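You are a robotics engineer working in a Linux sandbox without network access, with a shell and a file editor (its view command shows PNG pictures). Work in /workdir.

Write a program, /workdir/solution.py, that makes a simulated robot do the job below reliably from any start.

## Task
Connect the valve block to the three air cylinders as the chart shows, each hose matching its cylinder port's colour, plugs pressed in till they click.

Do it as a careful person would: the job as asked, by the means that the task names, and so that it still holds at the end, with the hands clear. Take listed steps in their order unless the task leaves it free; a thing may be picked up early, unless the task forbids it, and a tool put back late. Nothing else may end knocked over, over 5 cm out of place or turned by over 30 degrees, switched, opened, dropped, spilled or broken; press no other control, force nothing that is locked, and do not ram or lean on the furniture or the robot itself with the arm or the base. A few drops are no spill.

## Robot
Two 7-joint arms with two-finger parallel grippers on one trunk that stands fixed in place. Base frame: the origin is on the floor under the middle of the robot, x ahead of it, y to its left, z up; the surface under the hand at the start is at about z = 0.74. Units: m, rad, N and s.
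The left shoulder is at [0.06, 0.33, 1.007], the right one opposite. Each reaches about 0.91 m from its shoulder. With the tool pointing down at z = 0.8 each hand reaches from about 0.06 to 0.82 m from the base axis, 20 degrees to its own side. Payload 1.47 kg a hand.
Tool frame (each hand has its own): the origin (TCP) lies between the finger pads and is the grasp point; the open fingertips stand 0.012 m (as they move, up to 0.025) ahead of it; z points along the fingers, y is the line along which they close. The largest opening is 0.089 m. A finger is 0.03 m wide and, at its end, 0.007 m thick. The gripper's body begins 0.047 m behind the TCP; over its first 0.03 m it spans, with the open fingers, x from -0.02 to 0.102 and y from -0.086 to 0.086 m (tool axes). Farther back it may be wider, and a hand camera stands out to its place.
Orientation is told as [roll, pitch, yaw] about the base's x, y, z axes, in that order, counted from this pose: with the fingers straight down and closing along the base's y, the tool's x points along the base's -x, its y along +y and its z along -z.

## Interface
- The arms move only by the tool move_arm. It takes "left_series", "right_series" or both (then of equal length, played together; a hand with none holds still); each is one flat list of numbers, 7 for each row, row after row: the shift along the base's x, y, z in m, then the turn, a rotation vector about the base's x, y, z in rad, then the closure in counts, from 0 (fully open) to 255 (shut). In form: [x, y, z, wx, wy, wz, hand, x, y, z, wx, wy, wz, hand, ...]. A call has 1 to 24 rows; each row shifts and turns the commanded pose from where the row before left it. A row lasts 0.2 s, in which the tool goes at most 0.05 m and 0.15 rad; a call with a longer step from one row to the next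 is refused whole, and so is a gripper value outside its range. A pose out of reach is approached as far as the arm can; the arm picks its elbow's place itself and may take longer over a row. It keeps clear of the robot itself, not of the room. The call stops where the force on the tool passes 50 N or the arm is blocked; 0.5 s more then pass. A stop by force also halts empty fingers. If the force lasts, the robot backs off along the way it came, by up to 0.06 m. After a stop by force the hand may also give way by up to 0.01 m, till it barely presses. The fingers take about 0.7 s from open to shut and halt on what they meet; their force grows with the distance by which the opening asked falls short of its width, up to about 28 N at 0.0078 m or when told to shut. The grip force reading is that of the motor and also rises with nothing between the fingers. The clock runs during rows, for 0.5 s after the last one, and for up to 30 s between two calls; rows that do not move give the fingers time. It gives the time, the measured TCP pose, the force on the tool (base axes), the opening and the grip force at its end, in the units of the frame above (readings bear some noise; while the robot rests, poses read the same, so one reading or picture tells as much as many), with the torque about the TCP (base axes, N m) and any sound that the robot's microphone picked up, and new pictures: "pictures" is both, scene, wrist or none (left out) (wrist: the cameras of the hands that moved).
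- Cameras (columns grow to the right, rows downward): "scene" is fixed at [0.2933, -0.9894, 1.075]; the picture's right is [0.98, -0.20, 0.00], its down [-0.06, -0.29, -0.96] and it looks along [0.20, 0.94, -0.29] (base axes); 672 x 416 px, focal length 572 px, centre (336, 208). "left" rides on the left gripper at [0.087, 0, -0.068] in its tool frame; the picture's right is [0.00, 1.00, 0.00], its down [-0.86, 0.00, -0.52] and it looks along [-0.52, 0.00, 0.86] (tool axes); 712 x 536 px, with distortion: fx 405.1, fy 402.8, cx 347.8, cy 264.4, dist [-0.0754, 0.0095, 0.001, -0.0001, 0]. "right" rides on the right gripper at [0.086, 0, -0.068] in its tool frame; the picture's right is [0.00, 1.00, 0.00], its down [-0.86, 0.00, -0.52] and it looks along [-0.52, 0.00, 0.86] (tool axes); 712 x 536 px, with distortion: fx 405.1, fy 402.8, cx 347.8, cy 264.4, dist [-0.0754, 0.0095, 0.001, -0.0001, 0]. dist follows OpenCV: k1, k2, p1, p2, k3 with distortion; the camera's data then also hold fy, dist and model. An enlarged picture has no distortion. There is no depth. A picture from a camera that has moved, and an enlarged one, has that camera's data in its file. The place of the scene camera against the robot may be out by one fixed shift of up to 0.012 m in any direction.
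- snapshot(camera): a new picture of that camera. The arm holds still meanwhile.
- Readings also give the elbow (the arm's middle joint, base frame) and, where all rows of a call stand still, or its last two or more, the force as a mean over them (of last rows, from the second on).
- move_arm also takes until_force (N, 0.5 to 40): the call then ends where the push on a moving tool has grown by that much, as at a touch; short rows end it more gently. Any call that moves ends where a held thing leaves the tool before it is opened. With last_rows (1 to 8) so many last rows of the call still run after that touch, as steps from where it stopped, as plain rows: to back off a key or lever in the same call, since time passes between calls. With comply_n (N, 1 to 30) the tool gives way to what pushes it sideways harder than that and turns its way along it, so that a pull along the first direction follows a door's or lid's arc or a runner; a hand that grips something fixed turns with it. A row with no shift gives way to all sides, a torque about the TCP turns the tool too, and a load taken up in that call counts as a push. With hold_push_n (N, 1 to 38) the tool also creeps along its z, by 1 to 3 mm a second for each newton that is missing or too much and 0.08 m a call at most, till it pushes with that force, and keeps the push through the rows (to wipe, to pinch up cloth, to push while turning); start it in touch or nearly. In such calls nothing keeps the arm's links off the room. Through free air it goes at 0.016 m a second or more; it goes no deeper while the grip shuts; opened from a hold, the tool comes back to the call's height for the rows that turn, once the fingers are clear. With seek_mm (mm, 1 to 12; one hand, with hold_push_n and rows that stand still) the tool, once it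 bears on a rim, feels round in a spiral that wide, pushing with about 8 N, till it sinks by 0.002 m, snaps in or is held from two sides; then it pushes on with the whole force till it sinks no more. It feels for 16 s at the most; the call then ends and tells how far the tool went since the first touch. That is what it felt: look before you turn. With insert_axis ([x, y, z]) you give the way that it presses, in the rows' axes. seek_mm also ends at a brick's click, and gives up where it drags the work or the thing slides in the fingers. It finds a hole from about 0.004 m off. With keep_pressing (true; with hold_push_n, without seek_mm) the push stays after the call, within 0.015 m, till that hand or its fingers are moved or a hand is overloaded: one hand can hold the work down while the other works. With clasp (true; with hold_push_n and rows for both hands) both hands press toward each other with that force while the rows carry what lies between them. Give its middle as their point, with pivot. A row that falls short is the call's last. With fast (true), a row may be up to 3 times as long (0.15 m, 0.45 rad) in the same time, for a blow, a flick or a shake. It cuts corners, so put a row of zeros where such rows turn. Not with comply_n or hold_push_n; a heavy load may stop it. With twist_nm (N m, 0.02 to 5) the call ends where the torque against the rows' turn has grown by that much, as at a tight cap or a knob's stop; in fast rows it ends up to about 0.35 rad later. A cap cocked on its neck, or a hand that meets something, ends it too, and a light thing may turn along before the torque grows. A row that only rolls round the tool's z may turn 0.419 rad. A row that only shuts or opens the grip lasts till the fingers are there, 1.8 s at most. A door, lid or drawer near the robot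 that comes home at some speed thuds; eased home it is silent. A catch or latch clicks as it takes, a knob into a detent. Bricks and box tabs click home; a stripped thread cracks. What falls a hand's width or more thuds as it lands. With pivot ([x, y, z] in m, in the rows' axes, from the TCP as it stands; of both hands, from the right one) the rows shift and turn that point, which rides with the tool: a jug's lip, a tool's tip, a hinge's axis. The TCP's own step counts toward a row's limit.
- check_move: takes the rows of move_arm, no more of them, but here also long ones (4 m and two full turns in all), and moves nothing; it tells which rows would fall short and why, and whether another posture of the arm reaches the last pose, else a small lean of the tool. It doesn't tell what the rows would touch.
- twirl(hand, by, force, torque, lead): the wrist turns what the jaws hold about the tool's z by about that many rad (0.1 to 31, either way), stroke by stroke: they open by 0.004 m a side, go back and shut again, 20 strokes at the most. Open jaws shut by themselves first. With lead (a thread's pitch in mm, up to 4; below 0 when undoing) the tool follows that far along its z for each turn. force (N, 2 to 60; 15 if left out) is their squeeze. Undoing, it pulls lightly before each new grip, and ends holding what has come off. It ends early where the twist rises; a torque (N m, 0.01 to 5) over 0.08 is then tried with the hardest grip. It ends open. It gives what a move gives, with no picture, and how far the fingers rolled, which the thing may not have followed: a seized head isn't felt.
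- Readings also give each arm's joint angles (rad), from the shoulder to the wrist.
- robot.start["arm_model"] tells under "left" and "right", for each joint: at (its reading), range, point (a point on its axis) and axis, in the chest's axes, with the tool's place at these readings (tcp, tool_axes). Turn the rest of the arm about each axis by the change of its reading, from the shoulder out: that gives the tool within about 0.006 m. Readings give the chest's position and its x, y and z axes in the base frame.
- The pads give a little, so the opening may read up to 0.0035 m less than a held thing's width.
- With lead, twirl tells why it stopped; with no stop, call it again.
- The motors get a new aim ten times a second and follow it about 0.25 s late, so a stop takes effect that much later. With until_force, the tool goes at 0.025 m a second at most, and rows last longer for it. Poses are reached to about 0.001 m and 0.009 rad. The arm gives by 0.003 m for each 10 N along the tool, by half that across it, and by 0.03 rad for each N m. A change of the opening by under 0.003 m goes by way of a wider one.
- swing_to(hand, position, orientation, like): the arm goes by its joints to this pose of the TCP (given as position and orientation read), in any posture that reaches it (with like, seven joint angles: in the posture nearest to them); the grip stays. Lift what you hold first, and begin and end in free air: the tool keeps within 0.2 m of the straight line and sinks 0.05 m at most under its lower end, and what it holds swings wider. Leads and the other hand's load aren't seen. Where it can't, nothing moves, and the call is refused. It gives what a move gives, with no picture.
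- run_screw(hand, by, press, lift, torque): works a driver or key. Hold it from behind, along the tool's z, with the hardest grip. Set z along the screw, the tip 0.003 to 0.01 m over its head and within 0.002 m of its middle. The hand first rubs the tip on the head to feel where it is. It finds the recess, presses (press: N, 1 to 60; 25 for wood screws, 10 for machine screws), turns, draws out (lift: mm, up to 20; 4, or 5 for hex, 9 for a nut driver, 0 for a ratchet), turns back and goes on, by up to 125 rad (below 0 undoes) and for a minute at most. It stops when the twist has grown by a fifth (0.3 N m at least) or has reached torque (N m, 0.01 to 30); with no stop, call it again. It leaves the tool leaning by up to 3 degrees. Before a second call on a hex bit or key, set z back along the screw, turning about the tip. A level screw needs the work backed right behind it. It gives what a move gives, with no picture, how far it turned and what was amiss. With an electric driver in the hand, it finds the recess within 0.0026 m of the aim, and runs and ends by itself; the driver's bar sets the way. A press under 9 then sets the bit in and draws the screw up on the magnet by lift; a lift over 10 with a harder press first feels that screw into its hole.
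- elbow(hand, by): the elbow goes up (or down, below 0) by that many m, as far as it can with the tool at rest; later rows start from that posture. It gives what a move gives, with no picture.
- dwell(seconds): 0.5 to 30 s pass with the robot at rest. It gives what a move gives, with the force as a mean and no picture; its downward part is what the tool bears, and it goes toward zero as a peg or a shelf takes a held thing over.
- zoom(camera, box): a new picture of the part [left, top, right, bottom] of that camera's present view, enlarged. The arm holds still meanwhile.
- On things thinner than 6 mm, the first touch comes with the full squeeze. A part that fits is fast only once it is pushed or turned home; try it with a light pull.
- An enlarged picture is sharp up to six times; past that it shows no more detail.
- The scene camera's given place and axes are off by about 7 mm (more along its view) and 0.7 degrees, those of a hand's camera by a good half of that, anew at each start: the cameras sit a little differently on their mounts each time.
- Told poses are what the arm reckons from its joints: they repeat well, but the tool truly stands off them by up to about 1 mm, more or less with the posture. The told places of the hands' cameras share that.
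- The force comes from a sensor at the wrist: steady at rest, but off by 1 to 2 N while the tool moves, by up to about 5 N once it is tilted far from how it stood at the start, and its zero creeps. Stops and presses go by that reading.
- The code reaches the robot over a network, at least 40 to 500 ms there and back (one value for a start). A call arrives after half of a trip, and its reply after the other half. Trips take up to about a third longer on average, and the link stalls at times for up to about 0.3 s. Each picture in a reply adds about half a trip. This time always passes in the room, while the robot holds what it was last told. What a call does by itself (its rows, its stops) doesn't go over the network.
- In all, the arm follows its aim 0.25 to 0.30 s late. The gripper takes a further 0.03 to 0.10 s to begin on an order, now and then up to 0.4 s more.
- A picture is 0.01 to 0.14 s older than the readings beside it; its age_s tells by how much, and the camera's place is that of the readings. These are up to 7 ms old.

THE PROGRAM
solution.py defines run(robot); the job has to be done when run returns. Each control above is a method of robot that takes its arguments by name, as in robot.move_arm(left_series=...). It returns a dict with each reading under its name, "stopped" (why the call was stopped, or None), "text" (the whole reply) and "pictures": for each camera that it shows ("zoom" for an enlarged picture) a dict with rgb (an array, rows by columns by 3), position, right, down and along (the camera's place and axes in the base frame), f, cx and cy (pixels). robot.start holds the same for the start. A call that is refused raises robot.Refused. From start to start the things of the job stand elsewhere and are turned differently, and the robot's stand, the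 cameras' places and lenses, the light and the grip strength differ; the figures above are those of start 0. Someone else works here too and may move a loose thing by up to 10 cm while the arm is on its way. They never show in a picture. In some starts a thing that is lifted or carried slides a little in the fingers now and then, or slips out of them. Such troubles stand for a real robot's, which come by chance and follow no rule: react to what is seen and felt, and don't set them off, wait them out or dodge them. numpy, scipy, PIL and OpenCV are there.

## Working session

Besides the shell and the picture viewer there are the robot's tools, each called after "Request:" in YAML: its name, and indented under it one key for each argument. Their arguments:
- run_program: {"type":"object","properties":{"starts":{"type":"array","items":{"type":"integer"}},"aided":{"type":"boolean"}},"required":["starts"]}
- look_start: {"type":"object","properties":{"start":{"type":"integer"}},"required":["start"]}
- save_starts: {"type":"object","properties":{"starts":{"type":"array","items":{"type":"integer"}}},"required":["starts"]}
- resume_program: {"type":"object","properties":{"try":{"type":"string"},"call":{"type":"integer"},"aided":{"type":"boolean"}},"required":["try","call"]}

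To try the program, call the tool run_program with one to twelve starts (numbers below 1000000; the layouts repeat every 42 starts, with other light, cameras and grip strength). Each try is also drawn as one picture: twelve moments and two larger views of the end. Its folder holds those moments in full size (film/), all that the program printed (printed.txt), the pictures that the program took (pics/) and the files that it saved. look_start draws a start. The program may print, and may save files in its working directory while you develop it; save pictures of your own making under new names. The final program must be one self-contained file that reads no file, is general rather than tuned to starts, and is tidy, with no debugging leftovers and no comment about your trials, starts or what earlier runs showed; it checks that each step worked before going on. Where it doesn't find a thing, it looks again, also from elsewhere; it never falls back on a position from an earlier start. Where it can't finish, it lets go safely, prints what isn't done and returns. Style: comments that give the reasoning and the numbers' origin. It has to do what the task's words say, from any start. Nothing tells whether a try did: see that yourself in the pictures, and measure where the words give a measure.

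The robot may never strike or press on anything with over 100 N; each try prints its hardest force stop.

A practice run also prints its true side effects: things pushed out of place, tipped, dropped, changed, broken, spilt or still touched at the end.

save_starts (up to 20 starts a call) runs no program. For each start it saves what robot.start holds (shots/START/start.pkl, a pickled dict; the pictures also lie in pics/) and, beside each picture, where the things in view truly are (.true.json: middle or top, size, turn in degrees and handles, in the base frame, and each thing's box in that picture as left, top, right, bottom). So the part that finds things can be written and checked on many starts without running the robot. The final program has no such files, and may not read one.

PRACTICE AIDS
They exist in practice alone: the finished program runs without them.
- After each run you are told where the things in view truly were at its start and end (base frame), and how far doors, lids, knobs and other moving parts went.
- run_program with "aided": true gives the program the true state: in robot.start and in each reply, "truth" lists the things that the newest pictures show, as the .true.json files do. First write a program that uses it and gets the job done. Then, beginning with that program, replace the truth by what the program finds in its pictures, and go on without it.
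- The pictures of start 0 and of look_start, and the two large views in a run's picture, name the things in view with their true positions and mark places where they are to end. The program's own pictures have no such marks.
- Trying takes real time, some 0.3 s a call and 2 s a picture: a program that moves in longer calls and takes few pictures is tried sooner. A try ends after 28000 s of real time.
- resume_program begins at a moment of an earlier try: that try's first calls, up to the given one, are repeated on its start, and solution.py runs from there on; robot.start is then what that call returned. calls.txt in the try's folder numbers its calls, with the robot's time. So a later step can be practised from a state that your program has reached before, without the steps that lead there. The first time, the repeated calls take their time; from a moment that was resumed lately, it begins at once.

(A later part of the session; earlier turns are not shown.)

```bash
cd /workdir/dev; cat p/d_arm.py
```

```text
# ---------------------------------------------------------------- moving the arms

class Link:
    """The robot's controls, with the latest readings kept at hand."""

    def __init__(self, robot):
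        self.robot, self.readings = robot, dict(robot.start)

    def call(self, control, **arguments):
        try:
            reply = getattr(self.robot, control)(**arguments)
        except self.robot.Refused as refusal:
            raise Refusal(f"{control} was refused: {refusal}") from None
        self.readings.update(reply)
        return reply


class Arm:
    """One arm. Long moves go by its joints, in a posture that is worked out and checked here,
    because long rows let the elbow drift down toward the table; short moves go by rows."""

    # The weights keep the elbow up (joint 3) and the wrist unflipped (joints 5 and 7).
    POSTURE = np.array([0, 0, 1.0, 0, 0.25, 0, 0.1])
    LINK_RADII = np.array([0.075] * 4 + [0.06] * 3 + [0.05] * 2)
    CORNERS = np.array([corner for box in hand_boxes(0.03) for corner in itertools.product(*box.T)])

    def __init__(self, link, room, name):
        self.link, self.room, self.name = link, room, name
        self.side = 1 if name == "left" else -1
        start = link.robot.start
        model, chest = start["arm_model"][name], np.array(start["chest position"])
        self.at = np.array(model["at"])
        self.low, self.high = np.array(model["range"]).T
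        self.points, self.axes = np.array(model["point"]) + chest, unit(model["axis"])
        self.tool = np.array(model["tcp"]) + chest, np.array(model["tool_axes"]).T
        self.closure = 0
        self.camera, self.other = Camera(), None
        self.chance = np.random.default_rng(0)

    def reading(self, name):
        return np.array(self.link.readings[f"{self.name}_{name}"], float)

    def pose(self):
        angles = Rotation.from_euler("xyz", self.reading("orientation"))
        told = self.reading("position"), angles.as_matrix() @ DOWN
        return corrected(told, self.screws(self.joints()), self.camera.error[6:13])

    def screws(self, joints):
        """For each joint, how the last link turns and shifts per radian."""
        _, points, axes = self.forward(joints)
        return np.hstack([axes, np.cross(points, axes)])

    def joints(self):
        return self.reading("joint angles")

    def force(self):
        return self.reading("contact_force")

    def width(self):
        return float(self.reading("gripper_width"))

    def forward(self, joints):
        """The tool's pose and each joint's point and axis at these angles."""
        spin, shift, points, axes = np.eye(3), np.zeros(3), [], []
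        for point, axis, angle in zip(self.points, self.axes, joints - self.at):
            points.append(spin @ point + shift)
            axes.append(spin @ axis)
            step = turn(axes[-1] * angle)
            spin, shift = step @ spin, step @ (shift - points[-1]) + points[-1]
        return (spin @ self.tool[0] + shift, spin @ self.tool[1]), np.array(points), np.array(axes)

    def solve(self, pose, seed=None):
        """Joint angles for the pose by damped least squares, or None if it is out of reach."""
        wrist = pose[0] - 0.25 * pose[1][:, 2] - self.points[0]
        if norm(wrist) > 0.74:
            return None
        if seed is None:
            heading = np.arctan2(wrist[1], wrist[0]) * self.axes[0, 2]
            seed = np.array([heading, 0.3, 0, 1.9, 0, 0.5, 0])
        joints = seed
        for count in range(50):
            (position, axes), points, joint_axes = self.forward(joints)
            error = np.concatenate([pose[0] - position,
                                    0.3 * cv2.Rodrigues(pose[1] @ axes.T)[0].ravel()])
            jacobian = np.vstack([np.cross(joint_axes, position - points).T, 0.3 * joint_axes.T])
            damping = max(1e-3 * 0.6 ** count, 1e-6)
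            step = np.linalg.solve(jacobian.T @ jacobian + damping * np.diag(self.POSTURE + 0.5),
                                   jacobian.T @ error - damping * self.POSTURE * joints)
            size = np.abs(step).max()
            joints = np.clip(joints + step * min(1, 0.4 / max(size, 1e-9)),
                             self.low + 0.12, self.high - 0.12)
            if count > 10 and size < 5e-3:
                break
        return joints if norm(error) < 1e-3 else None

    def shapes(self, path):
        """For many postures at once: the tool's positions and axes, and the middles of spheres
        (LINK_RADII) that hold the arm from its elbow to the flange."""
        path = np.reshape(path, (-1, 7))
        spin, shift, points = np.eye(3)[None], np.zeros((1, 3)), []
        for point, axis, angles in zip(self.points, self.axes, (path - self.at).T):
            points.append(spin @ point + shift)
            spin = spin @ Rotation.from_rotvec(np.outer(angles, axis)).as_matrix()
            shift = points[-1] - spin @ point
        position, axes = spin @ self.tool[0] + shift, spin @ self.tool[1]
        back = [position - behind * axes[..., 2] for behind in (0.24, 0.19)]
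        return position, axes, np.stack([*np.linspace(points[3], points[4], 7), *back], 1)

    def link_gaps(self, middles):
        """The room left between the links and the fixed things, for each posture."""
        return (self.room.gaps(middles).reshape(len(middles), -1) - self.LINK_RADII).min(1)

    def gaps(self, position, axes, middles):
        """The room left between this arm and the fixed things or the other arm."""
        hand = position[:, None] + self.CORNERS @ axes.transpose(0, 2, 1)
        fixed = np.minimum(self.room.gaps(hand).reshape(len(hand), -1).min(1),
                           self.link_gaps(middles))
        posts = norm(hand_spheres(position, axes)[:, :, None] - self.room.posts).min(2, initial=9)
        fixed = np.minimum(fixed, (posts - HAND_RADII).min(1) - BARREL_R)
        other = self.other.shapes(self.other.joints())
        theirs = np.concatenate([other[2], hand_spheres(*other[:2])], 1)[0]
        mine = np.concatenate([middles, hand_spheres(position, axes)], 1)
        radii = np.append(self.LINK_RADII, HAND_RADII)
        apart = norm(mine[:, :, None] - theirs) - radii[:, None] - radii
        return np.minimum(fixed, apart.min((1, 2)) - 0.02)

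    def path_cost(self, path, wish):
        """What speaks against swinging through these postures; 100 or more forbids it."""
        legs = [np.linspace(a, b, 2 + int(np.abs(b - a).max() / 0.05)) for a, b in zip(path, path[1:])]
        position, axes, middles = self.shapes(np.concatenate(legs))
        gaps = self.gaps(position, axes, middles)
        # No nearer to anything than at the two ends, and in between 0.03 m off if possible.
        least = min(0.012, gaps[0] - 0.003, gaps[-1] - 0.003)
        lengths = np.append(0, norm(np.diff(position, axis=0)) + 0.002)
        cost = 100 * (gaps.min() < least) + lengths @ (1 + 200 * np.maximum(0.03 - gaps, 0))
        cost += 0.05 * sum(np.abs(b - a).max() + 1 for a, b in zip(path, path[1:]))
        cost += lengths @ self.room.brushing(position, axes, middles, wary=wish is None)
        # A swing may stray 0.2 m from the straight line and sink 0.05 m under its lower end.
        for leg in np.split(position, np.cumsum([len(leg) for leg in legs[:-1]], dtype=int)):
            astray = norm(leg[:, None] - np.linspace(leg[0], leg[-1], 20)).min(1).max()
            cost += 100 * (astray > 0.18 or leg[:, 2].min() < leg[[0, -1], 2].min() - 0.04)
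        return cost + (lengths @ wish(position, axes) if wish else 0)

    def route(self, pose, joints, wish, straight):
        """The stops (pose, joints) on the way that costs least: straight, or by one or two more."""
        start = self.joints()
        paths = [(self.path_cost([start, joints], wish) if straight else 100, [(pose, joints)])]
        direct = norm(pose[0] - self.pose()[0]) + 0.05 * np.abs(joints - start).max()
        for count in range(120):
            if min(cost for cost, _ in paths) < (1.3 * direct + 0.15 + 0.003 * count if count < 60 else 100):
                break
            stops = []
            shift = self.chance.normal(0, 0.05, 3) + 0.05 * Z
            for share in ([0.5], [0.15, 0.85], [0.3, 0.7])[count % 3]:
                seed = start + share * (joints - start)
                position, axes = self.forward(seed)[0]
                position = position + shift + self.chance.normal(0, 0.03, 3)
                stops.append(((position, axes), self.solve((position, axes), seed)))
            if all(stop[1] is not None for stop in stops):
                stops.append((pose, joints))
                paths.append((self.path_cost([start] + [q for _, q in stops], wish), stops))
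        cost, stops = min(paths, key=lambda path: path[0])
        if cost >= 100:
            raise Refusal(f"the {self.name} arm has no free way there")
        return stops

    def travel(self, pose, joints=None, wish=None):
        """Swing to the pose; where the robot refuses a way, try others."""
        joints = self.solve(pose) if joints is None else joints
        if joints is None:
            raise Trouble(f"the {self.name} arm does not reach there")
        for attempt in range(4):
            stops = self.route(pose, joints, wish, straight=attempt == 0)
            try:
                for stop in stops:
                    self.swing(*stop)
                return
            except Refusal:
                continue
        raise Refusal(f"the robot found no way there for the {self.name} arm")

    def swing(self, pose, joints):
        position, axes = corrected(pose, self.screws(joints), -self.camera.error[6:13])
        angles = Rotation.from_matrix(axes @ DOWN).as_euler("xyz")
        reply = self.link.call("swing_to", hand=self.name, position=position.tolist(),
                               orientation=angles.tolist(), like=joints.tolist())
        if reply["stopped"] or norm(self.pose()[0] - pose[0]) > 0.01:
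            raise Trouble(f"the {self.name} arm was stopped on its way")

    def rows(self, rows, **options):
        series = [float(v) for row in rows for v in (*row, self.closure)]
        return self.link.call("move_arm", **{f"{self.name}_series": series}, **options)

    def slide(self, position, axes=None, step=0.02, **options):
        """A short straight move by rows."""
        here, now = self.pose()
        change = np.concatenate([position - here, turn_between(now, now if axes is None else axes)])
        count = int(np.clip(np.ceil(max(norm(change[:3]) / step, norm(change[3:]) / 0.1)), 1, 24))
        return self.rows([change / count] * count, **options)

    def grip(self, width):
        """Open to that width (0.089 m over 255 counts, less steep near shut) or, with 0, shut."""
        self.closure = int(np.clip(round(255 - width / 0.00034), 0, 255))
        self.rows([np.zeros(6)])

    def holds(self):
        """Whether the shut fingers have something between them; a hose reads 0.003 m or more."""
        return self.closure == 255 and self.width() > 0.0015

    def park(self):
        """Up and to the side, out of the other arm's way."""
        pose = np.array([0.30, 0.36 * self.side, 1.10]), leaning(0, 0)
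        if norm(self.pose()[0] - pose[0]) > 0.02:
            self.travel(pose)

    def viewpoints(self, points, count, distances, lowest=45, known=0.0, blockers=NO_SPHERES):
        """Poses with their joint angles from which the camera places the points best.

        A view fixes a point across its line of sight, the better the nearer it is. Among drawn
        poses, at these distances and at least that many degrees above the points, the one is
        taken each time that shrinks the points' ellipsoids of doubt most."""
        poses, news = [], []
        hand = [(self.other.pose(), self.other.width())]
        for _ in range(500 if len(points) > 12 else 1200):
            target = points[self.chance.integers(len(points), size=4)].mean(0)
            rise = np.degrees(np.arcsin(self.chance.uniform(np.sin(np.radians(lowest)), 1)))
            away = about(Z, self.chance.uniform(-180, 180)) @ about(Y, -rise) @ X
            eye = target + self.chance.uniform(*distances) * away
            pose = Camera.pose(eye, target, self.chance.uniform(-100, 100))
            if self.room.gaps(pose[0]) < 0.05 or norm(pose[0] - self.points[0]) > 0.95:
                continue
            rays, far = unit(points - eye), norm(points - eye)
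            seen = Camera.shows(pose, points) & (self.room.reach(eye, rays, hand) > far - 0.005)
            offsets = blockers[:, :3] - eye
            along = np.clip(rays @ offsets.T, 0, far[:, None])
            seen &= (np.sum(offsets ** 2, 1) - 2 * along * (rays @ offsets.T) + along ** 2
                     > blockers[:, 3] ** 2).all(1)
            poses.append(pose)
            news.append((np.eye(3) - rays[:, None] * rays[:, :, None])
                        * (seen / far ** 2)[:, None, None])
        news, chosen, solved = np.array(news), [], {}
        known = known + np.eye(3) * 0.1 / np.mean(distances) ** 2 + np.zeros((len(points), 1, 1))
        for _ in range(count if poses else 0):
            gains = (np.linalg.slogdet(known + news)[1] - np.linalg.slogdet(known)[1]).mean(1)
            here, options = chosen[-1][1] if chosen else self.joints(), []
            for index in np.argsort(-gains)[:(gains > 0).sum()]:
                if index not in solved:
                    solved[index] = self.free_posture(poses[index])
                if solved[index] is not None:
                    effort = np.abs(solved[index] - here).max() + self.POSTURE @ solved[index] ** 2
                    options.append((np.log(gains[index]) - 0.07 * effort, index))
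                if len(options) == 10:
                    break
            if not options:
                break
            index = max(options)[1]
            chosen.append((poses[index], solved[index]))
            known, news[index] = known + news[index], 0
        return chosen

    def free_posture(self, pose, brushing=False):
        """Joint angles for the pose if they leave 0.03 m of room all round, else None."""
        joints = self.solve(pose)
        if joints is None:
            return None
        shapes = self.shapes(joints)
        free = self.gaps(*shapes)[0] > 0.03 and (brushing or not self.room.brushing(*shapes, True)[0])
        return joints if free else None

    def tour(self, viewpoints, point=None, radius=None):
        """Pictures from the viewpoints, the nearest first; enlarged round a point, if given."""
        views, viewpoints = [], list(viewpoints)
        while viewpoints:
            viewpoints.sort(key=lambda stop: -np.abs(stop[1] - self.joints()).max())
            try:
                self.travel(*viewpoints.pop())
            except Trouble:
                continue                    # the other viewpoints may do
            views.append(self.close_up(point, radius) if radius else self.picture())
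        return views

    def view(self, picture):
        hands = [(arm.pose(), arm.width()) for arm in (self, self.other)]
        view = View(picture, self.camera, self.pose()[1], self.screws(self.joints()), hands)
        return view.shade(self.room)

    def picture(self):
        return self.view(self.link.call("snapshot", camera=self.name)["pictures"][self.name])

    def close_up(self, point, radius):
        """An enlarged picture of what lies within that radius of the point."""
        lens = self.link.robot.start["pictures"][self.name]
        right, down, depth = Camera.slopes(self.pose(), point)
        half = np.clip(lens["f"] * radius / depth, 45, 260) * np.array([4 / 3, 1])
        middle = np.array([lens["cx"], lens["cy"]]) + lens["f"] * np.array([right, down])
        middle = np.clip(middle, half, lens["rgb"].shape[1::-1] - half)
        box = [int(v) for v in (*(middle - half), *(middle + half))]
        return self.view(self.link.call("zoom", camera=self.name, box=box)["pictures"]["zoom"])
```

```bash
cd /workdir/dev; cat p/e_survey.py p/f_plugs.py
```

```text
# ---------------------------------------------------------------- the fixture and the chart

def ring_score(view, colour, corner, cell, size):
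    """A top view of how much a coloured ring is centred on each cell of the ports' plane."""
    top = view.flat(view.maps[colour], corner, cell * Y, cell * X, size)
    radius = norm(np.indices((21, 21)).T - 10) * cell
    ring = (radius > HOLE_R + 0.002) & (radius < RING_R - 0.001)
    around = (radius > RING_R + 0.002) & (radius < RING_R + 0.006)
    return cv2.filter2D(top, -1, ring / ring.sum() - around / around.sum())


def find_fixture(view):
    """The fixture's (x, y, yaw) from the pattern of its six rings."""
    corner, cell, size = np.array([0.2, -0.5, PORT_Z]), 0.002, (500, 400)
    scores = {colour: ring_score(view, colour, corner, cell, size) for colour in COLOURS}
    best = (0.0, None)
    for yaw in np.radians(np.arange(-30, 31, 2)):
        total = 0
        for (colour, _), (x, y) in PORTS.items():
            if colour in scores:
                row, column, _ = turn(yaw * Z) @ (x, y, 0) / cell
                total += cv2.warpAffine(scores[colour], np.float32([[1, 0, -column], [0, 1, -row]]),
                                        size) / 6
        row, column = np.unravel_index(total.argmax(), total.shape)
        if total.max() > best[0]:
            best = (total.max(), np.array([corner[0] + row * cell, corner[1] + column * cell, yaw]))
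    if best[0] < 0.7:                       # at least five of the rings have to be there
        raise Trouble("the cylinders are not in view")
    return best[1]


def port_pixel(view, kind, port):
    """Where the picture shows a port's ring or hole; NaN if it is not plainly seen."""
    cell, radius, unseen = 0.0004, HOLE_R if kind == "valve" else RING_R, np.full(2, np.nan)
    for slack in (0.009, 0.004, 0.003):
        half = int((radius + slack) / cell)
        grid = (np.indices((2 * half + 1,) * 2).transpose(1, 2, 0) - half) * cell
        points = port + np.concatenate([grid, 0 * grid[..., :1]], -1)
        light, distance = view.sample(view.light, points, np.nan), norm(grid)
        if np.isnan(light).any():
            return unseen
        if kind == "valve":
            share = np.clip((1 - light / np.percentile(light, 70) - 0.2) / 0.35, 0, 1)
        else:
            share = np.clip((view.sample(view.maps[kind], points) - 0.35) / 0.5, 0, 1)
            share[distance < (RING_R - slack - 0.001)] = 1
        share *= distance < radius + slack
        if share.sum() < 20:
            return unseen
        port = port + np.append(np.tensordot(share, grid, 2) / share.sum(), 0)
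    # A hose across the port, or a finger before it, spoils the round outline.
    wrong = np.abs(share - (distance < radius))[np.abs(distance - radius) > 0.0012]
    whole = wrong.sum() * cell ** 2 < 0.04 * np.pi * radius ** 2
    return view.project(port)[0] if whole else unseen


def calibrate(views, place):
    """Fit the fixture's place, the cameras' mounts and the joints' zeros to the ports seen."""
    cameras = list(dict.fromkeys(view.camera for view in views))
    # The task puts a camera off by about 4 mm and 0.4 degrees and the tool by about 1 mm,
    # which is what 1.5 mrad in each joint makes.
    expected = [0.004] * 3 + [0.007] * 3 + [0.0015] * 7 + [0.003]

    def settle(values):
        for camera, error in zip(cameras, values[3:].reshape(len(cameras), -1)):
            camera.error = error.copy()
        for view in views:
            view.aim()
        axes = turn(values[2] * Z)
        return np.array([np.append(values[:2], PORT_Z) + axes @ (*xy, 0) for xy in PORTS.values()])

    def misses(values):
        """In units of the 0.3 pixels to which a port is read."""
        ports = settle(values)
        errors = (np.array([view.project(ports)[0] for view in views])[seen] - pixels[seen]) / 0.3
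        return np.append(errors, values[3:].reshape(len(cameras), -1) / expected)

    values = np.concatenate([place] + [camera.error for camera in cameras])
    for _ in range(3):
        ports = settle(values)
        pixels = np.array([[port_pixel(view, key[0], port) for key, port in zip(PORTS, ports)]
                           for view in views])
        seen = np.isfinite(pixels[..., 0])
        for camera in cameras:
            if sum(row.sum() >= 3 for row, view in zip(seen, views) if view.camera is camera) < 5:
                raise Trouble("too few ports were seen")
        values = least_squares(misses, values, loss="soft_l1", f_scale=2, x_scale=0.001).x
    if np.median(np.abs(misses(values))) > 2:
        raise Trouble("the ports do not fit the fixture's measures")
    return values[:3]


class Chart:
    """The chart: a board that leans on the table, with a dot for each port and a line for
    each hose. Places on it are in m from its lower left corner."""

    WIDTH, HEIGHT, LEAN = 0.42, 0.30, 28.5
    DOTS = {("valve", k): (0.040 + 0.0359 * k, 0.0654) for k in range(6)}
    DOTS.update({(colour, k): (0.0475 + 0.082 * k, height)
                 for colour, height in (("blue", 0.148), ("red", 0.220)) for k in range(3)})

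    def __init__(self, view):
        """Find the board by its dots: the two outer red ones propose a pose, all twelve vote."""
        self.view = view
        dots = {colour: self.round_blobs(colour) for colour in COLOURS}
        dots["valve"] = np.concatenate([dots["red"], dots["blue"]])
        if min(len(found) for found in dots.values()) < 3:
            raise Trouble("the chart is not in view")

        def misses(pose):
            self.stand(pose)
            offsets = [view.project(self.point(*xy))[0] - dots[kind]
                       for (kind, _), xy in self.DOTS.items()]
            return np.concatenate([offset[norm(offset).argmin()] for offset in offsets])

        self.stand([0, 0, 0, self.LEAN])
        first, last = self.point(*self.DOTS["red", 0]), self.point(*self.DOTS["red", 2])
        proposals = []
        for left, right in itertools.permutations(view.at_height(dots["red"], first[2]), 2):
            if abs(norm(right - left) - norm(last - first)) < 0.02:
                yaw = np.degrees(np.arctan2(right[0] - left[0], left[1] - right[1]))
                proposals.append([*(left - about(Z, yaw) @ first)[:2], yaw, self.LEAN])
        if not proposals:
            raise Trouble("the chart is not in view")
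        pose = min(proposals, key=lambda pose: np.minimum(np.abs(misses(pose)), 10).sum())
        pose = least_squares(misses, pose, loss="cauchy", f_scale=2, x_scale=[1e-3, 1e-3, 1, 1]).x
        if (norm(misses(pose).reshape(-1, 2)) < 4).sum() < 9:
            raise Trouble("the chart's dots were not made out")
        self.hoses = self.lines()

    def round_blobs(self, colour):
        mask = (self.view.maps[colour] > 0.5).astype(np.uint8)
        thick = cv2.distanceTransform(mask, cv2.DIST_L2, 5) > 3.2      # lines are thinner
        _, _, stats, middles = cv2.connectedComponentsWithStats(thick.astype(np.uint8))
        return middles[stats[:, 2:4].max(1) < 18]

    def stand(self, pose):
        x, y, yaw, lean = pose
        self.corner = np.array([x, y, TABLE + 0.003])
        self.axes = about(Z, yaw) @ about(Y, lean) @ np.array([-Y, Z, -X]).T

    def point(self, along, up):
        return self.corner + self.axes @ (along, up, 0)

    def lines(self):
        """The hoses as (colour, valve port, cylinder), all counted as they are drawn."""
        hoses, valves = [], set(range(6))
        for colour in COLOURS:
            drawn = np.zeros((6, 3))
            for valve, cylinder in np.ndindex(6, 3):
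                line = np.linspace(self.point(*self.DOTS["valve", valve]),
                                   self.point(*self.DOTS[colour, cylinder]), 60)
                ink = [self.view.sample(self.view.maps[colour], line + shift * self.axes[:, 0])
                       for shift in (-0.0015, 0, 0.0015)]
                drawn[valve, cylinder] = (np.max(ink, 0) > 0.4).mean()
            choice = max(itertools.permutations(valves, 3), key=lambda c: drawn[c, range(3)].sum())
            if drawn[choice, range(3)].min() < 0.6:     # other lines cross it here and there
                raise Trouble("the chart's lines were not made out")
            hoses += [(colour, valve, cylinder) for cylinder, valve in enumerate(choice)]
            valves -= set(choice)
        return hoses

    def cylinder_order(self, views, room):
        """For each cylinder on the chart, the real one that bears the same name."""
        cell = 0.0004
        along, up, _ = self.axes.T * cell
        drawn = [word(self.view, self.point(self.DOTS["red", k][0] - 0.040, 0.264), along, -up,
                      (200, 58)) for k in range(3)]
        real = [[word(view, room.place(0.144, PORTS["red", k][1] + 0.021, PORT_Z),
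                      -cell * room.axes[:, 1], -cell * room.axes[:, 0], (105, 60)) for view in views]
                for k in range(3)]
        alike = (np.array(real) @ np.array(drawn).T).max(1).T
        order = max(itertools.permutations(range(3)), key=lambda o: alike[range(3), o].sum())
        # Only a plain match overrules the order in which they are drawn.
        return order if alike[range(3), order].sum() > np.trace(alike) + 0.5 else (0, 1, 2)


def word(view, corner, column_step, row_step, size):
    """The dark lettering in a field, cut out and scaled to a unit vector for comparing."""
    light = view.flat(view.light, corner, column_step, row_step, size)
    ink = np.clip(1 - light / max(np.percentile(light, 80), 1), 0, 1)
    rows, columns = np.nonzero(ink > 0.4)
    if len(rows) < 50:
        return np.zeros(32 * 8)
    ink = ink[rows.min():rows.max() + 1, columns.min():columns.max() + 1]
    ink = cv2.resize(ink, (32, 8), interpolation=cv2.INTER_AREA).ravel()
    return unit(ink - ink.mean())


# ---------------------------------------------------------------- plugs

class Plug:
    """A plug by its pin's tip and the way in which the pin points."""

    LENGTH = PIN_L + BARREL_L + SLEEVE_L
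    MIDDLE = PIN_L + BARREL_L / 2

    def __init__(self, colour, tip, way, port=None):
        self.colour, self.tip, self.way = colour, np.array(tip, float), unit(way)
        self.port, self.misfit = port, 0.0

    def at(self, behind):
        """The point or points on its axis that far behind the tip."""
        return self.tip - np.multiply.outer(behind, self.way)

    def middle(self):
        return self.at(self.MIDDLE)

    def spheres(self):
        behind = np.array([.003, .009, .018, .025, .032, .038, .046])
        return np.column_stack([self.at(behind), [PIN_R] * 2 + [BARREL_R] * 4 + [.004]])

    def carried(self, pose):
        """This plug, given in the tool frame, in the base frame."""
        return Plug(self.colour, pose[0] + pose[1] @ self.tip, pose[1] @ self.way)

    def seen_from(self, pose):
        """This plug in the frame of the tool at that pose."""
        return Plug(self.colour, (self.tip - pose[0]) @ pose[1], self.way @ pose[1])


# Points on a plug's outline as (behind the tip, sideways, toward the bulge of the end's ellipse),
# in mm. The rims are taken 40 degrees round, where neither the pin nor the sleeve covers them.
PIN_OUTLINE = np.array([(0.3, 0, -3.2), (3, 3.5, 0), (3, -3.5, 0), (9, 3.5, 0), (9, -3.5, 0)]) / 1000
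BARREL_OUTLINE = np.array([(behind, sign * sideways, bulge) for sign in (1, -1)
                           for behind, sideways, bulge in ((14.3, 5.2, -4.4), (20, 7, 0), (36, 7, 0),
                                                           (41.7, 5.2, 4.4))]) / 1000


def plug_misfit(views, colour, tips, ways):
    """For many trial plugs, how badly each view's colours follow their outlines.

    One row for each view: about 0.5 for a true plug, NaN where the view shows too little."""
    misfits = []
    for view in views:
        sight = tips - Plug.MIDDLE * ways - view.position
        cos = np.sum(ways * unit(sight), 1)[:, None]        # above 0 when seen from behind
        sideways = unit(np.cross(ways, sight))
        frame = np.stack([-ways, sideways, np.sign(cos) * np.cross(sideways, ways)], 1)
        pin = view.inside("brass", tips[:, None] + PIN_OUTLINE @ frame)
        pin[(PIN_L - PIN_OUTLINE[:, 0]) * np.sqrt(1 - cos ** 2) < 0.007 * cos] = np.nan
        barrel = view.inside(colour, tips[:, None] + BARREL_OUTLINE @ frame)
        core = np.minimum(view.inside(colour, tips - Plug.MIDDLE * ways) - 0.005, 0)
        core[np.abs(cos[:, 0]) > 0.8] = np.nan              # pin or sleeve stand before it
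        # An edge is read to 0.6 pixels and the plug's sizes are good to 0.35 mm.
        noise = np.hypot(0.6 * norm(sight) / view.f, 0.00035)[:, None]
        off = np.clip(np.column_stack([pin, barrel, core]) / noise, -12, 12)
        # Colour beyond the outline counts little, since a neighbour may be the reason.
        cost = np.minimum(np.log1p(off ** 2), np.where(off > 0, 2, 9))
        known = np.isfinite(off)
        cost = np.where(known, cost, 0.8).mean(1)
        misfits.append(np.where(known.sum(1) >= 4, cost, np.nan))
    return np.array(misfits)


def mean_misfit(misfits, unseen):
    """The mean over the views; one more, imagined view keeps what few views show from winning."""
    return (np.nansum(misfits, 0) + unseen) / (np.isfinite(misfits).sum(0) + 1)


def fit_plug(views, guess, penalty, spread=0.002, swing=0.1, rounds=14):
    """The plug near the guess that suits the views best, by drawing ever closer trials."""
    chance = np.random.default_rng(0)
    trials = np.append(guess.middle(), guess.way) + chance.normal(0, [spread] * 3 + [swing] * 3,
                                                                  (500, 6))
    for count in range(rounds):
        trials[:, 3:] = ways = unit(trials[:, 3:])
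        tips = trials[:, :3] + Plug.MIDDLE * ways
        misfit = mean_misfit(plug_misfit(views, guess.colour, tips, ways), 2.0)
        best = np.argsort(misfit + penalty(tips, ways))[:25]
        plug = Plug(guess.colour, tips[best[0]], ways[best[0]], guess.port)
        plug.misfit = misfit[best[0]]
        # Differences among the best trials give steps that suit the shape of the valley.
        elite = trials[best]
        first, second, third = chance.integers(25, size=(3, 175))
        steps = 0.7 * (elite[second] - elite[third])
        steps += chance.normal(0, [0.0005] * 3 + [0.02] * 3, (175, 6)) * 0.85 ** count
        trials = np.vstack([elite, elite[first // 3] + steps])
    return plug


def sinking(room):
    """A penalty for trial plugs that stand inside the fixed things."""
    def penalty(tips, ways):
        return sum(100 * np.maximum(radius - room.gaps(tips - behind * ways), 0)
                   for behind, radius in ((.002, PIN_R), (.018, BARREL_R), (.040, BARREL_R)))
    return penalty


def levelled(plug):
    """The plug exactly level on the table if it is within the reading's error of that."""
    heights = plug.at(np.array([PIN_L, PIN_L + BARREL_L]))[:, 2] - TABLE - BARREL_R
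    if np.abs(heights).max() < 0.002:
        middle, plug.way = plug.middle(), unit(plug.way * (1, 1, 0))
        plug.tip = np.append(middle[:2], TABLE + BARREL_R) + Plug.MIDDLE * plug.way
    return plug


def standing(room, colour, key, rise=0.0):
    """A plug in that port, so far short of home."""
    return Plug(colour, room.ports[key] + (rise - PIN_L) * Z, -Z, key)


def rise_in_port(views, room, colour, key):
    """How far short of home the views put the plug in that port, and how badly that fits."""
    rises = np.arange(-0.001, 0.012, 0.0005)
    tips = standing(room, colour, key).tip + np.outer(rises, Z)
    misfit = mean_misfit(plug_misfit(views, colour, tips, 0 * tips - Z), 2.0)
    return rises[misfit.argmin()], misfit.min()


def pin_seen(view, plug):
    """Whether the view shows brass where the plug's pin is, and whether it ought to."""
    brass = view.inside("brass", plug.at(np.array([.002, .006, .010])))
    from_behind = plug.way @ unit(plug.tip - view.position) > 0.85
    return (brass > 0).any(), np.isfinite(brass[1]) and not from_behind


def find_plugs(views, room, colour, seated):
    """The loose plugs of that colour: thick patches on which the views agree, with a brass pin."""
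    spots = [np.zeros((0, 3))]
    for view in views:
        mask = (view.maps[colour] > 0.5).astype(np.uint8)
        thickness = cv2.distanceTransform(mask, cv2.DIST_L2, 5)
        peaks = np.argwhere((thickness >= cv2.dilate(thickness, np.ones((5, 5)))) & (thickness > 3.2))
        peaks = peaks[np.unique(peaks // 5, axis=0, return_index=True)[1], ::-1]
        points = view.at_height(peaks[:, None], np.arange(TABLE - 0.02, TABLE + 0.26, 0.002))
        spots.append(points.reshape(-1, 3))
    spots = np.concatenate(spots)
    spots = spots[(np.abs(room.local(spots)[:, :2] - (0.15, 0)) < (0.4, 0.7)).all(1)]   # this table
    lack = np.clip(6.5 - 1000 * np.array([view.inside(colour, spots) for view in views]), 0, 5)
    score = mean_misfit(lack, 3.5)
    spots = spots[np.argsort(score)[:(score < 2.8).sum()]]
    spots = spots[room.gaps(spots) > 0.003]
    for plug in seated:
        spots = spots[norm(spots - plug.middle()) > 0.016]
    plugs = []
    for _ in range(30):
        if not len(spots):
            break
        plug = fit_plug(views, Plug(colour, spots[0] + Plug.MIDDLE * Z, Z), sinking(room), 0.002, 50, 7)
        if plug.misfit < 2.5:
            plug = fit_plug(views, plug, sinking(room))
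        taken = norm(spots - spots[0]) < 0.007
        shown, due = np.sum([pin_seen(view, plug) for view in views], 0)
        # A plug that stands on its pin between the cylinders shows that pin to hardly any view;
        # then three views have to agree on the barrel.
        barrel = sum(view.inside(colour, plug.middle()) > 0.003 for view in views)
        if plug.misfit < (1.7 if shown >= 2 else 1.3 if shown >= due // 2 and barrel >= 3 else 0):
            plugs.append(plug)
            taken |= norm(spots[:, None] - plug.spheres()[2:6, :3]).min(1) < 0.008
        spots = spots[~taken]
    distinct = []
    for plug in sorted(plugs, key=lambda plug: plug.misfit):
        if all(norm(plug.at(.007) - other.at(.007)) > .005
               and norm(plug.middle() - other.middle()) > .010 for other in seated + distinct):
            distinct.append(levelled(plug))
    return distinct


# ---------------------------------------------------------------- hoses

STEP = 0.006                    # a hose is followed in steps of this length
STIFFNESS = 5.0                 # the cost of one step's bend, per square radian
BENDS = np.array([(0, 0)] + [(size * np.cos(angle), size * np.sin(angle))
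                             for size, count in ((0.1, 6), (0.22, 8), (0.42, 8))
                             for angle in np.arange(count) * 2 * np.pi / count])


class Trail:
    """The likeliest courses of the hose that leaves a plug, found by a beam search in space:
    each step costs for its bend and for the views that do not show the colour there."""

    HALF = int(HOSE_L / STEP / 2)
    REST = HOSE_L - 2 * HALF * STEP

    def __init__(self, views, room, plug):
        points, ways, costs = plug.at(np.array([Plug.LENGTH])), -plug.way[None], np.zeros(1)
        self.layers = [(points, ways, costs, np.zeros(1, int))]
        for _ in range(2 * self.HALF):
            first = unit(np.cross(ways, (0.13, 0.07, 1)))
            frame = np.stack([first, np.cross(ways, first)], 1)
            ways = unit(ways[:, None] + BENDS @ frame)
            points = (points[:, None] + STEP * ways).reshape(-1, 3)
            costs = (costs[:, None] + STIFFNESS * norm(BENDS) ** 2).ravel()
            ways = ways.reshape(-1, 3)
            # Of the courses that end alike only the cheapest goes on.
            keep = self.thinned(np.hstack([points / 0.0012, ways / 0.2]), costs, 1)
            lack = 1.8 - 1000 * np.array([view.inside(plug.colour, points[keep]) for view in views])
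            costs[keep] += mean_misfit(np.log1p(np.clip(lack, 0, 4) ** 2), 1.0)
            costs[keep] += 300 * np.maximum(0.001 - room.gaps(points[keep]), 0)
            # A limit for each neighbourhood leaves room for the other branch at a crossing.
            keep = keep[self.thinned(points[keep] / 0.008, costs[keep], 30)[:300]]
            points, ways, costs = points[keep], ways[keep], costs[keep]
            self.layers.append((points, ways, costs, keep // len(BENDS)))

    @staticmethod
    def thinned(places, costs, limit):
        """The indices of the cheapest few in each unit cell, the cheapest first."""
        cells = np.floor(places).astype(np.int64) @ 1009 ** np.arange(places.shape[1])
        order = np.lexsort((costs, cells))
        rank = np.arange(len(order)) - np.searchsorted(cells[order], cells[order])
        order = order[rank < limit]
        return order[np.argsort(costs[order])]

    def course(self, step, index):
        points = []
        for layer in self.layers[step::-1]:
            points.append(layer[0][index])
            index = layer[3][index]
        return np.array(points[::-1])

    def alone(self):
        """Cost and course of the best whole hose, wherever it ends."""
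        return self.layers[-1][2][0], self.course(len(self.layers) - 1, 0)

    def joined(self, other):
        """Cost and course of the best hose that meets the other trail half way."""
        (points, ways, costs, _), theirs = self.layers[self.HALF], other.layers[self.HALF]
        gap, way = theirs[0] - points[:, None], unit(ways[:, None] - theirs[1])
        along = np.sum(gap * way, -1)
        total = (costs[:, None] + theirs[2] + ((along - self.REST) / 0.007) ** 2
                 + (norm(gap - along[..., None] * way) / 0.002) ** 2
                 + STIFFNESS * norm(ways[:, None] + theirs[1]) ** 2 / (1 + np.abs(along) / STEP))
        mine, its = np.unravel_index(total.argmin(), total.shape)
        return total.min(), np.concatenate([self.course(self.HALF, mine),
                                            other.course(self.HALF, its)[::-1]])


class Hose:
    """A hose: its one or two plugs found, its course from the first, and by what margin of cost
    this pairing of the plugs beats every other."""

    def __init__(self, plugs, course, margin):
        self.plugs, self.course, self.margin = plugs, course, margin
        self.colour = plugs[0].colour
        self.ports = [plug.port for plug in plugs if plug.port]

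    def course_from(self, plug):
        """Its course from that plug's end; with None, from the end whose plug was not found."""
        return self.course if plug is self.plugs[0] else self.course[::-1]

    def spheres(self):
        points = np.concatenate([self.course, (self.course[1:] + self.course[:-1]) / 2])
        return np.column_stack([points, np.full(len(points), HOSE_R)])

    def lies_under(self, other):
        """Whether the other hose is mostly the upper one where the two cross."""
        mine, its = (np.concatenate([hose.spheres()] + [plug.spheres() for plug in hose.plugs])
                     for hose in (self, other))
        above = its[:, 2] - mine[:, 2:3]
        crossing = (norm(its[:, :2] - mine[:, None, :2]) < 0.003) & (np.abs(above) < 0.02)
        return other is not self and above[crossing].sum() > 0


def pairings(items):
    """Every way of splitting the items into pairs and singles."""
    if not items:
        yield []
        return
    for partner in [None] + items[1:]:
        for others in pairings([item for item in items[1:] if item != partner]):
            yield [(items[0], partner)] + others


def borne_out(views, colour, course):
    """The course as far as the views show a hose on it."""
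    inside = np.array([view.inside(colour, course) for view in views])
    shown = (inside > -0.0005).sum(0) >= np.maximum(0.6 * np.isfinite(inside).sum(0), 2)
    lost = np.convolve(~shown, np.ones(6), "valid") >= 5
    return course[:max(lost.argmax(), 6)] if lost.any() else course


def find_hoses(views, room, plugs, expected):
    """Join the plugs into hoses; expected(first, second) tells what else speaks for a pair."""
    trails, parts = [Trail(views, room, plug) for plug in plugs], {}
    for first, trail in enumerate(trails):
        cost, course = trail.alone()
        # A plug that is not seen is rare.
        parts[first, None] = cost / 2 + 12, borne_out(views, plugs[first].colour, course)
        for second in range(first + 1, len(plugs)):
            cost, course = trail.joined(trails[second])
            parts[first, second] = cost - expected(plugs[first], plugs[second]), course
    totals = sorted(((sum(parts[pair][0] for pair in pairing), pairing)
                     for pairing in pairings(list(range(len(plugs))))), key=lambda total: total[0])
    least, best = totals[0]
    return [Hose([plugs[k] for k in pair if k is not None], parts[pair][1],
                 min((total - least for total, pairing in totals if pair not in pairing), default=99))
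            for pair in best]
```

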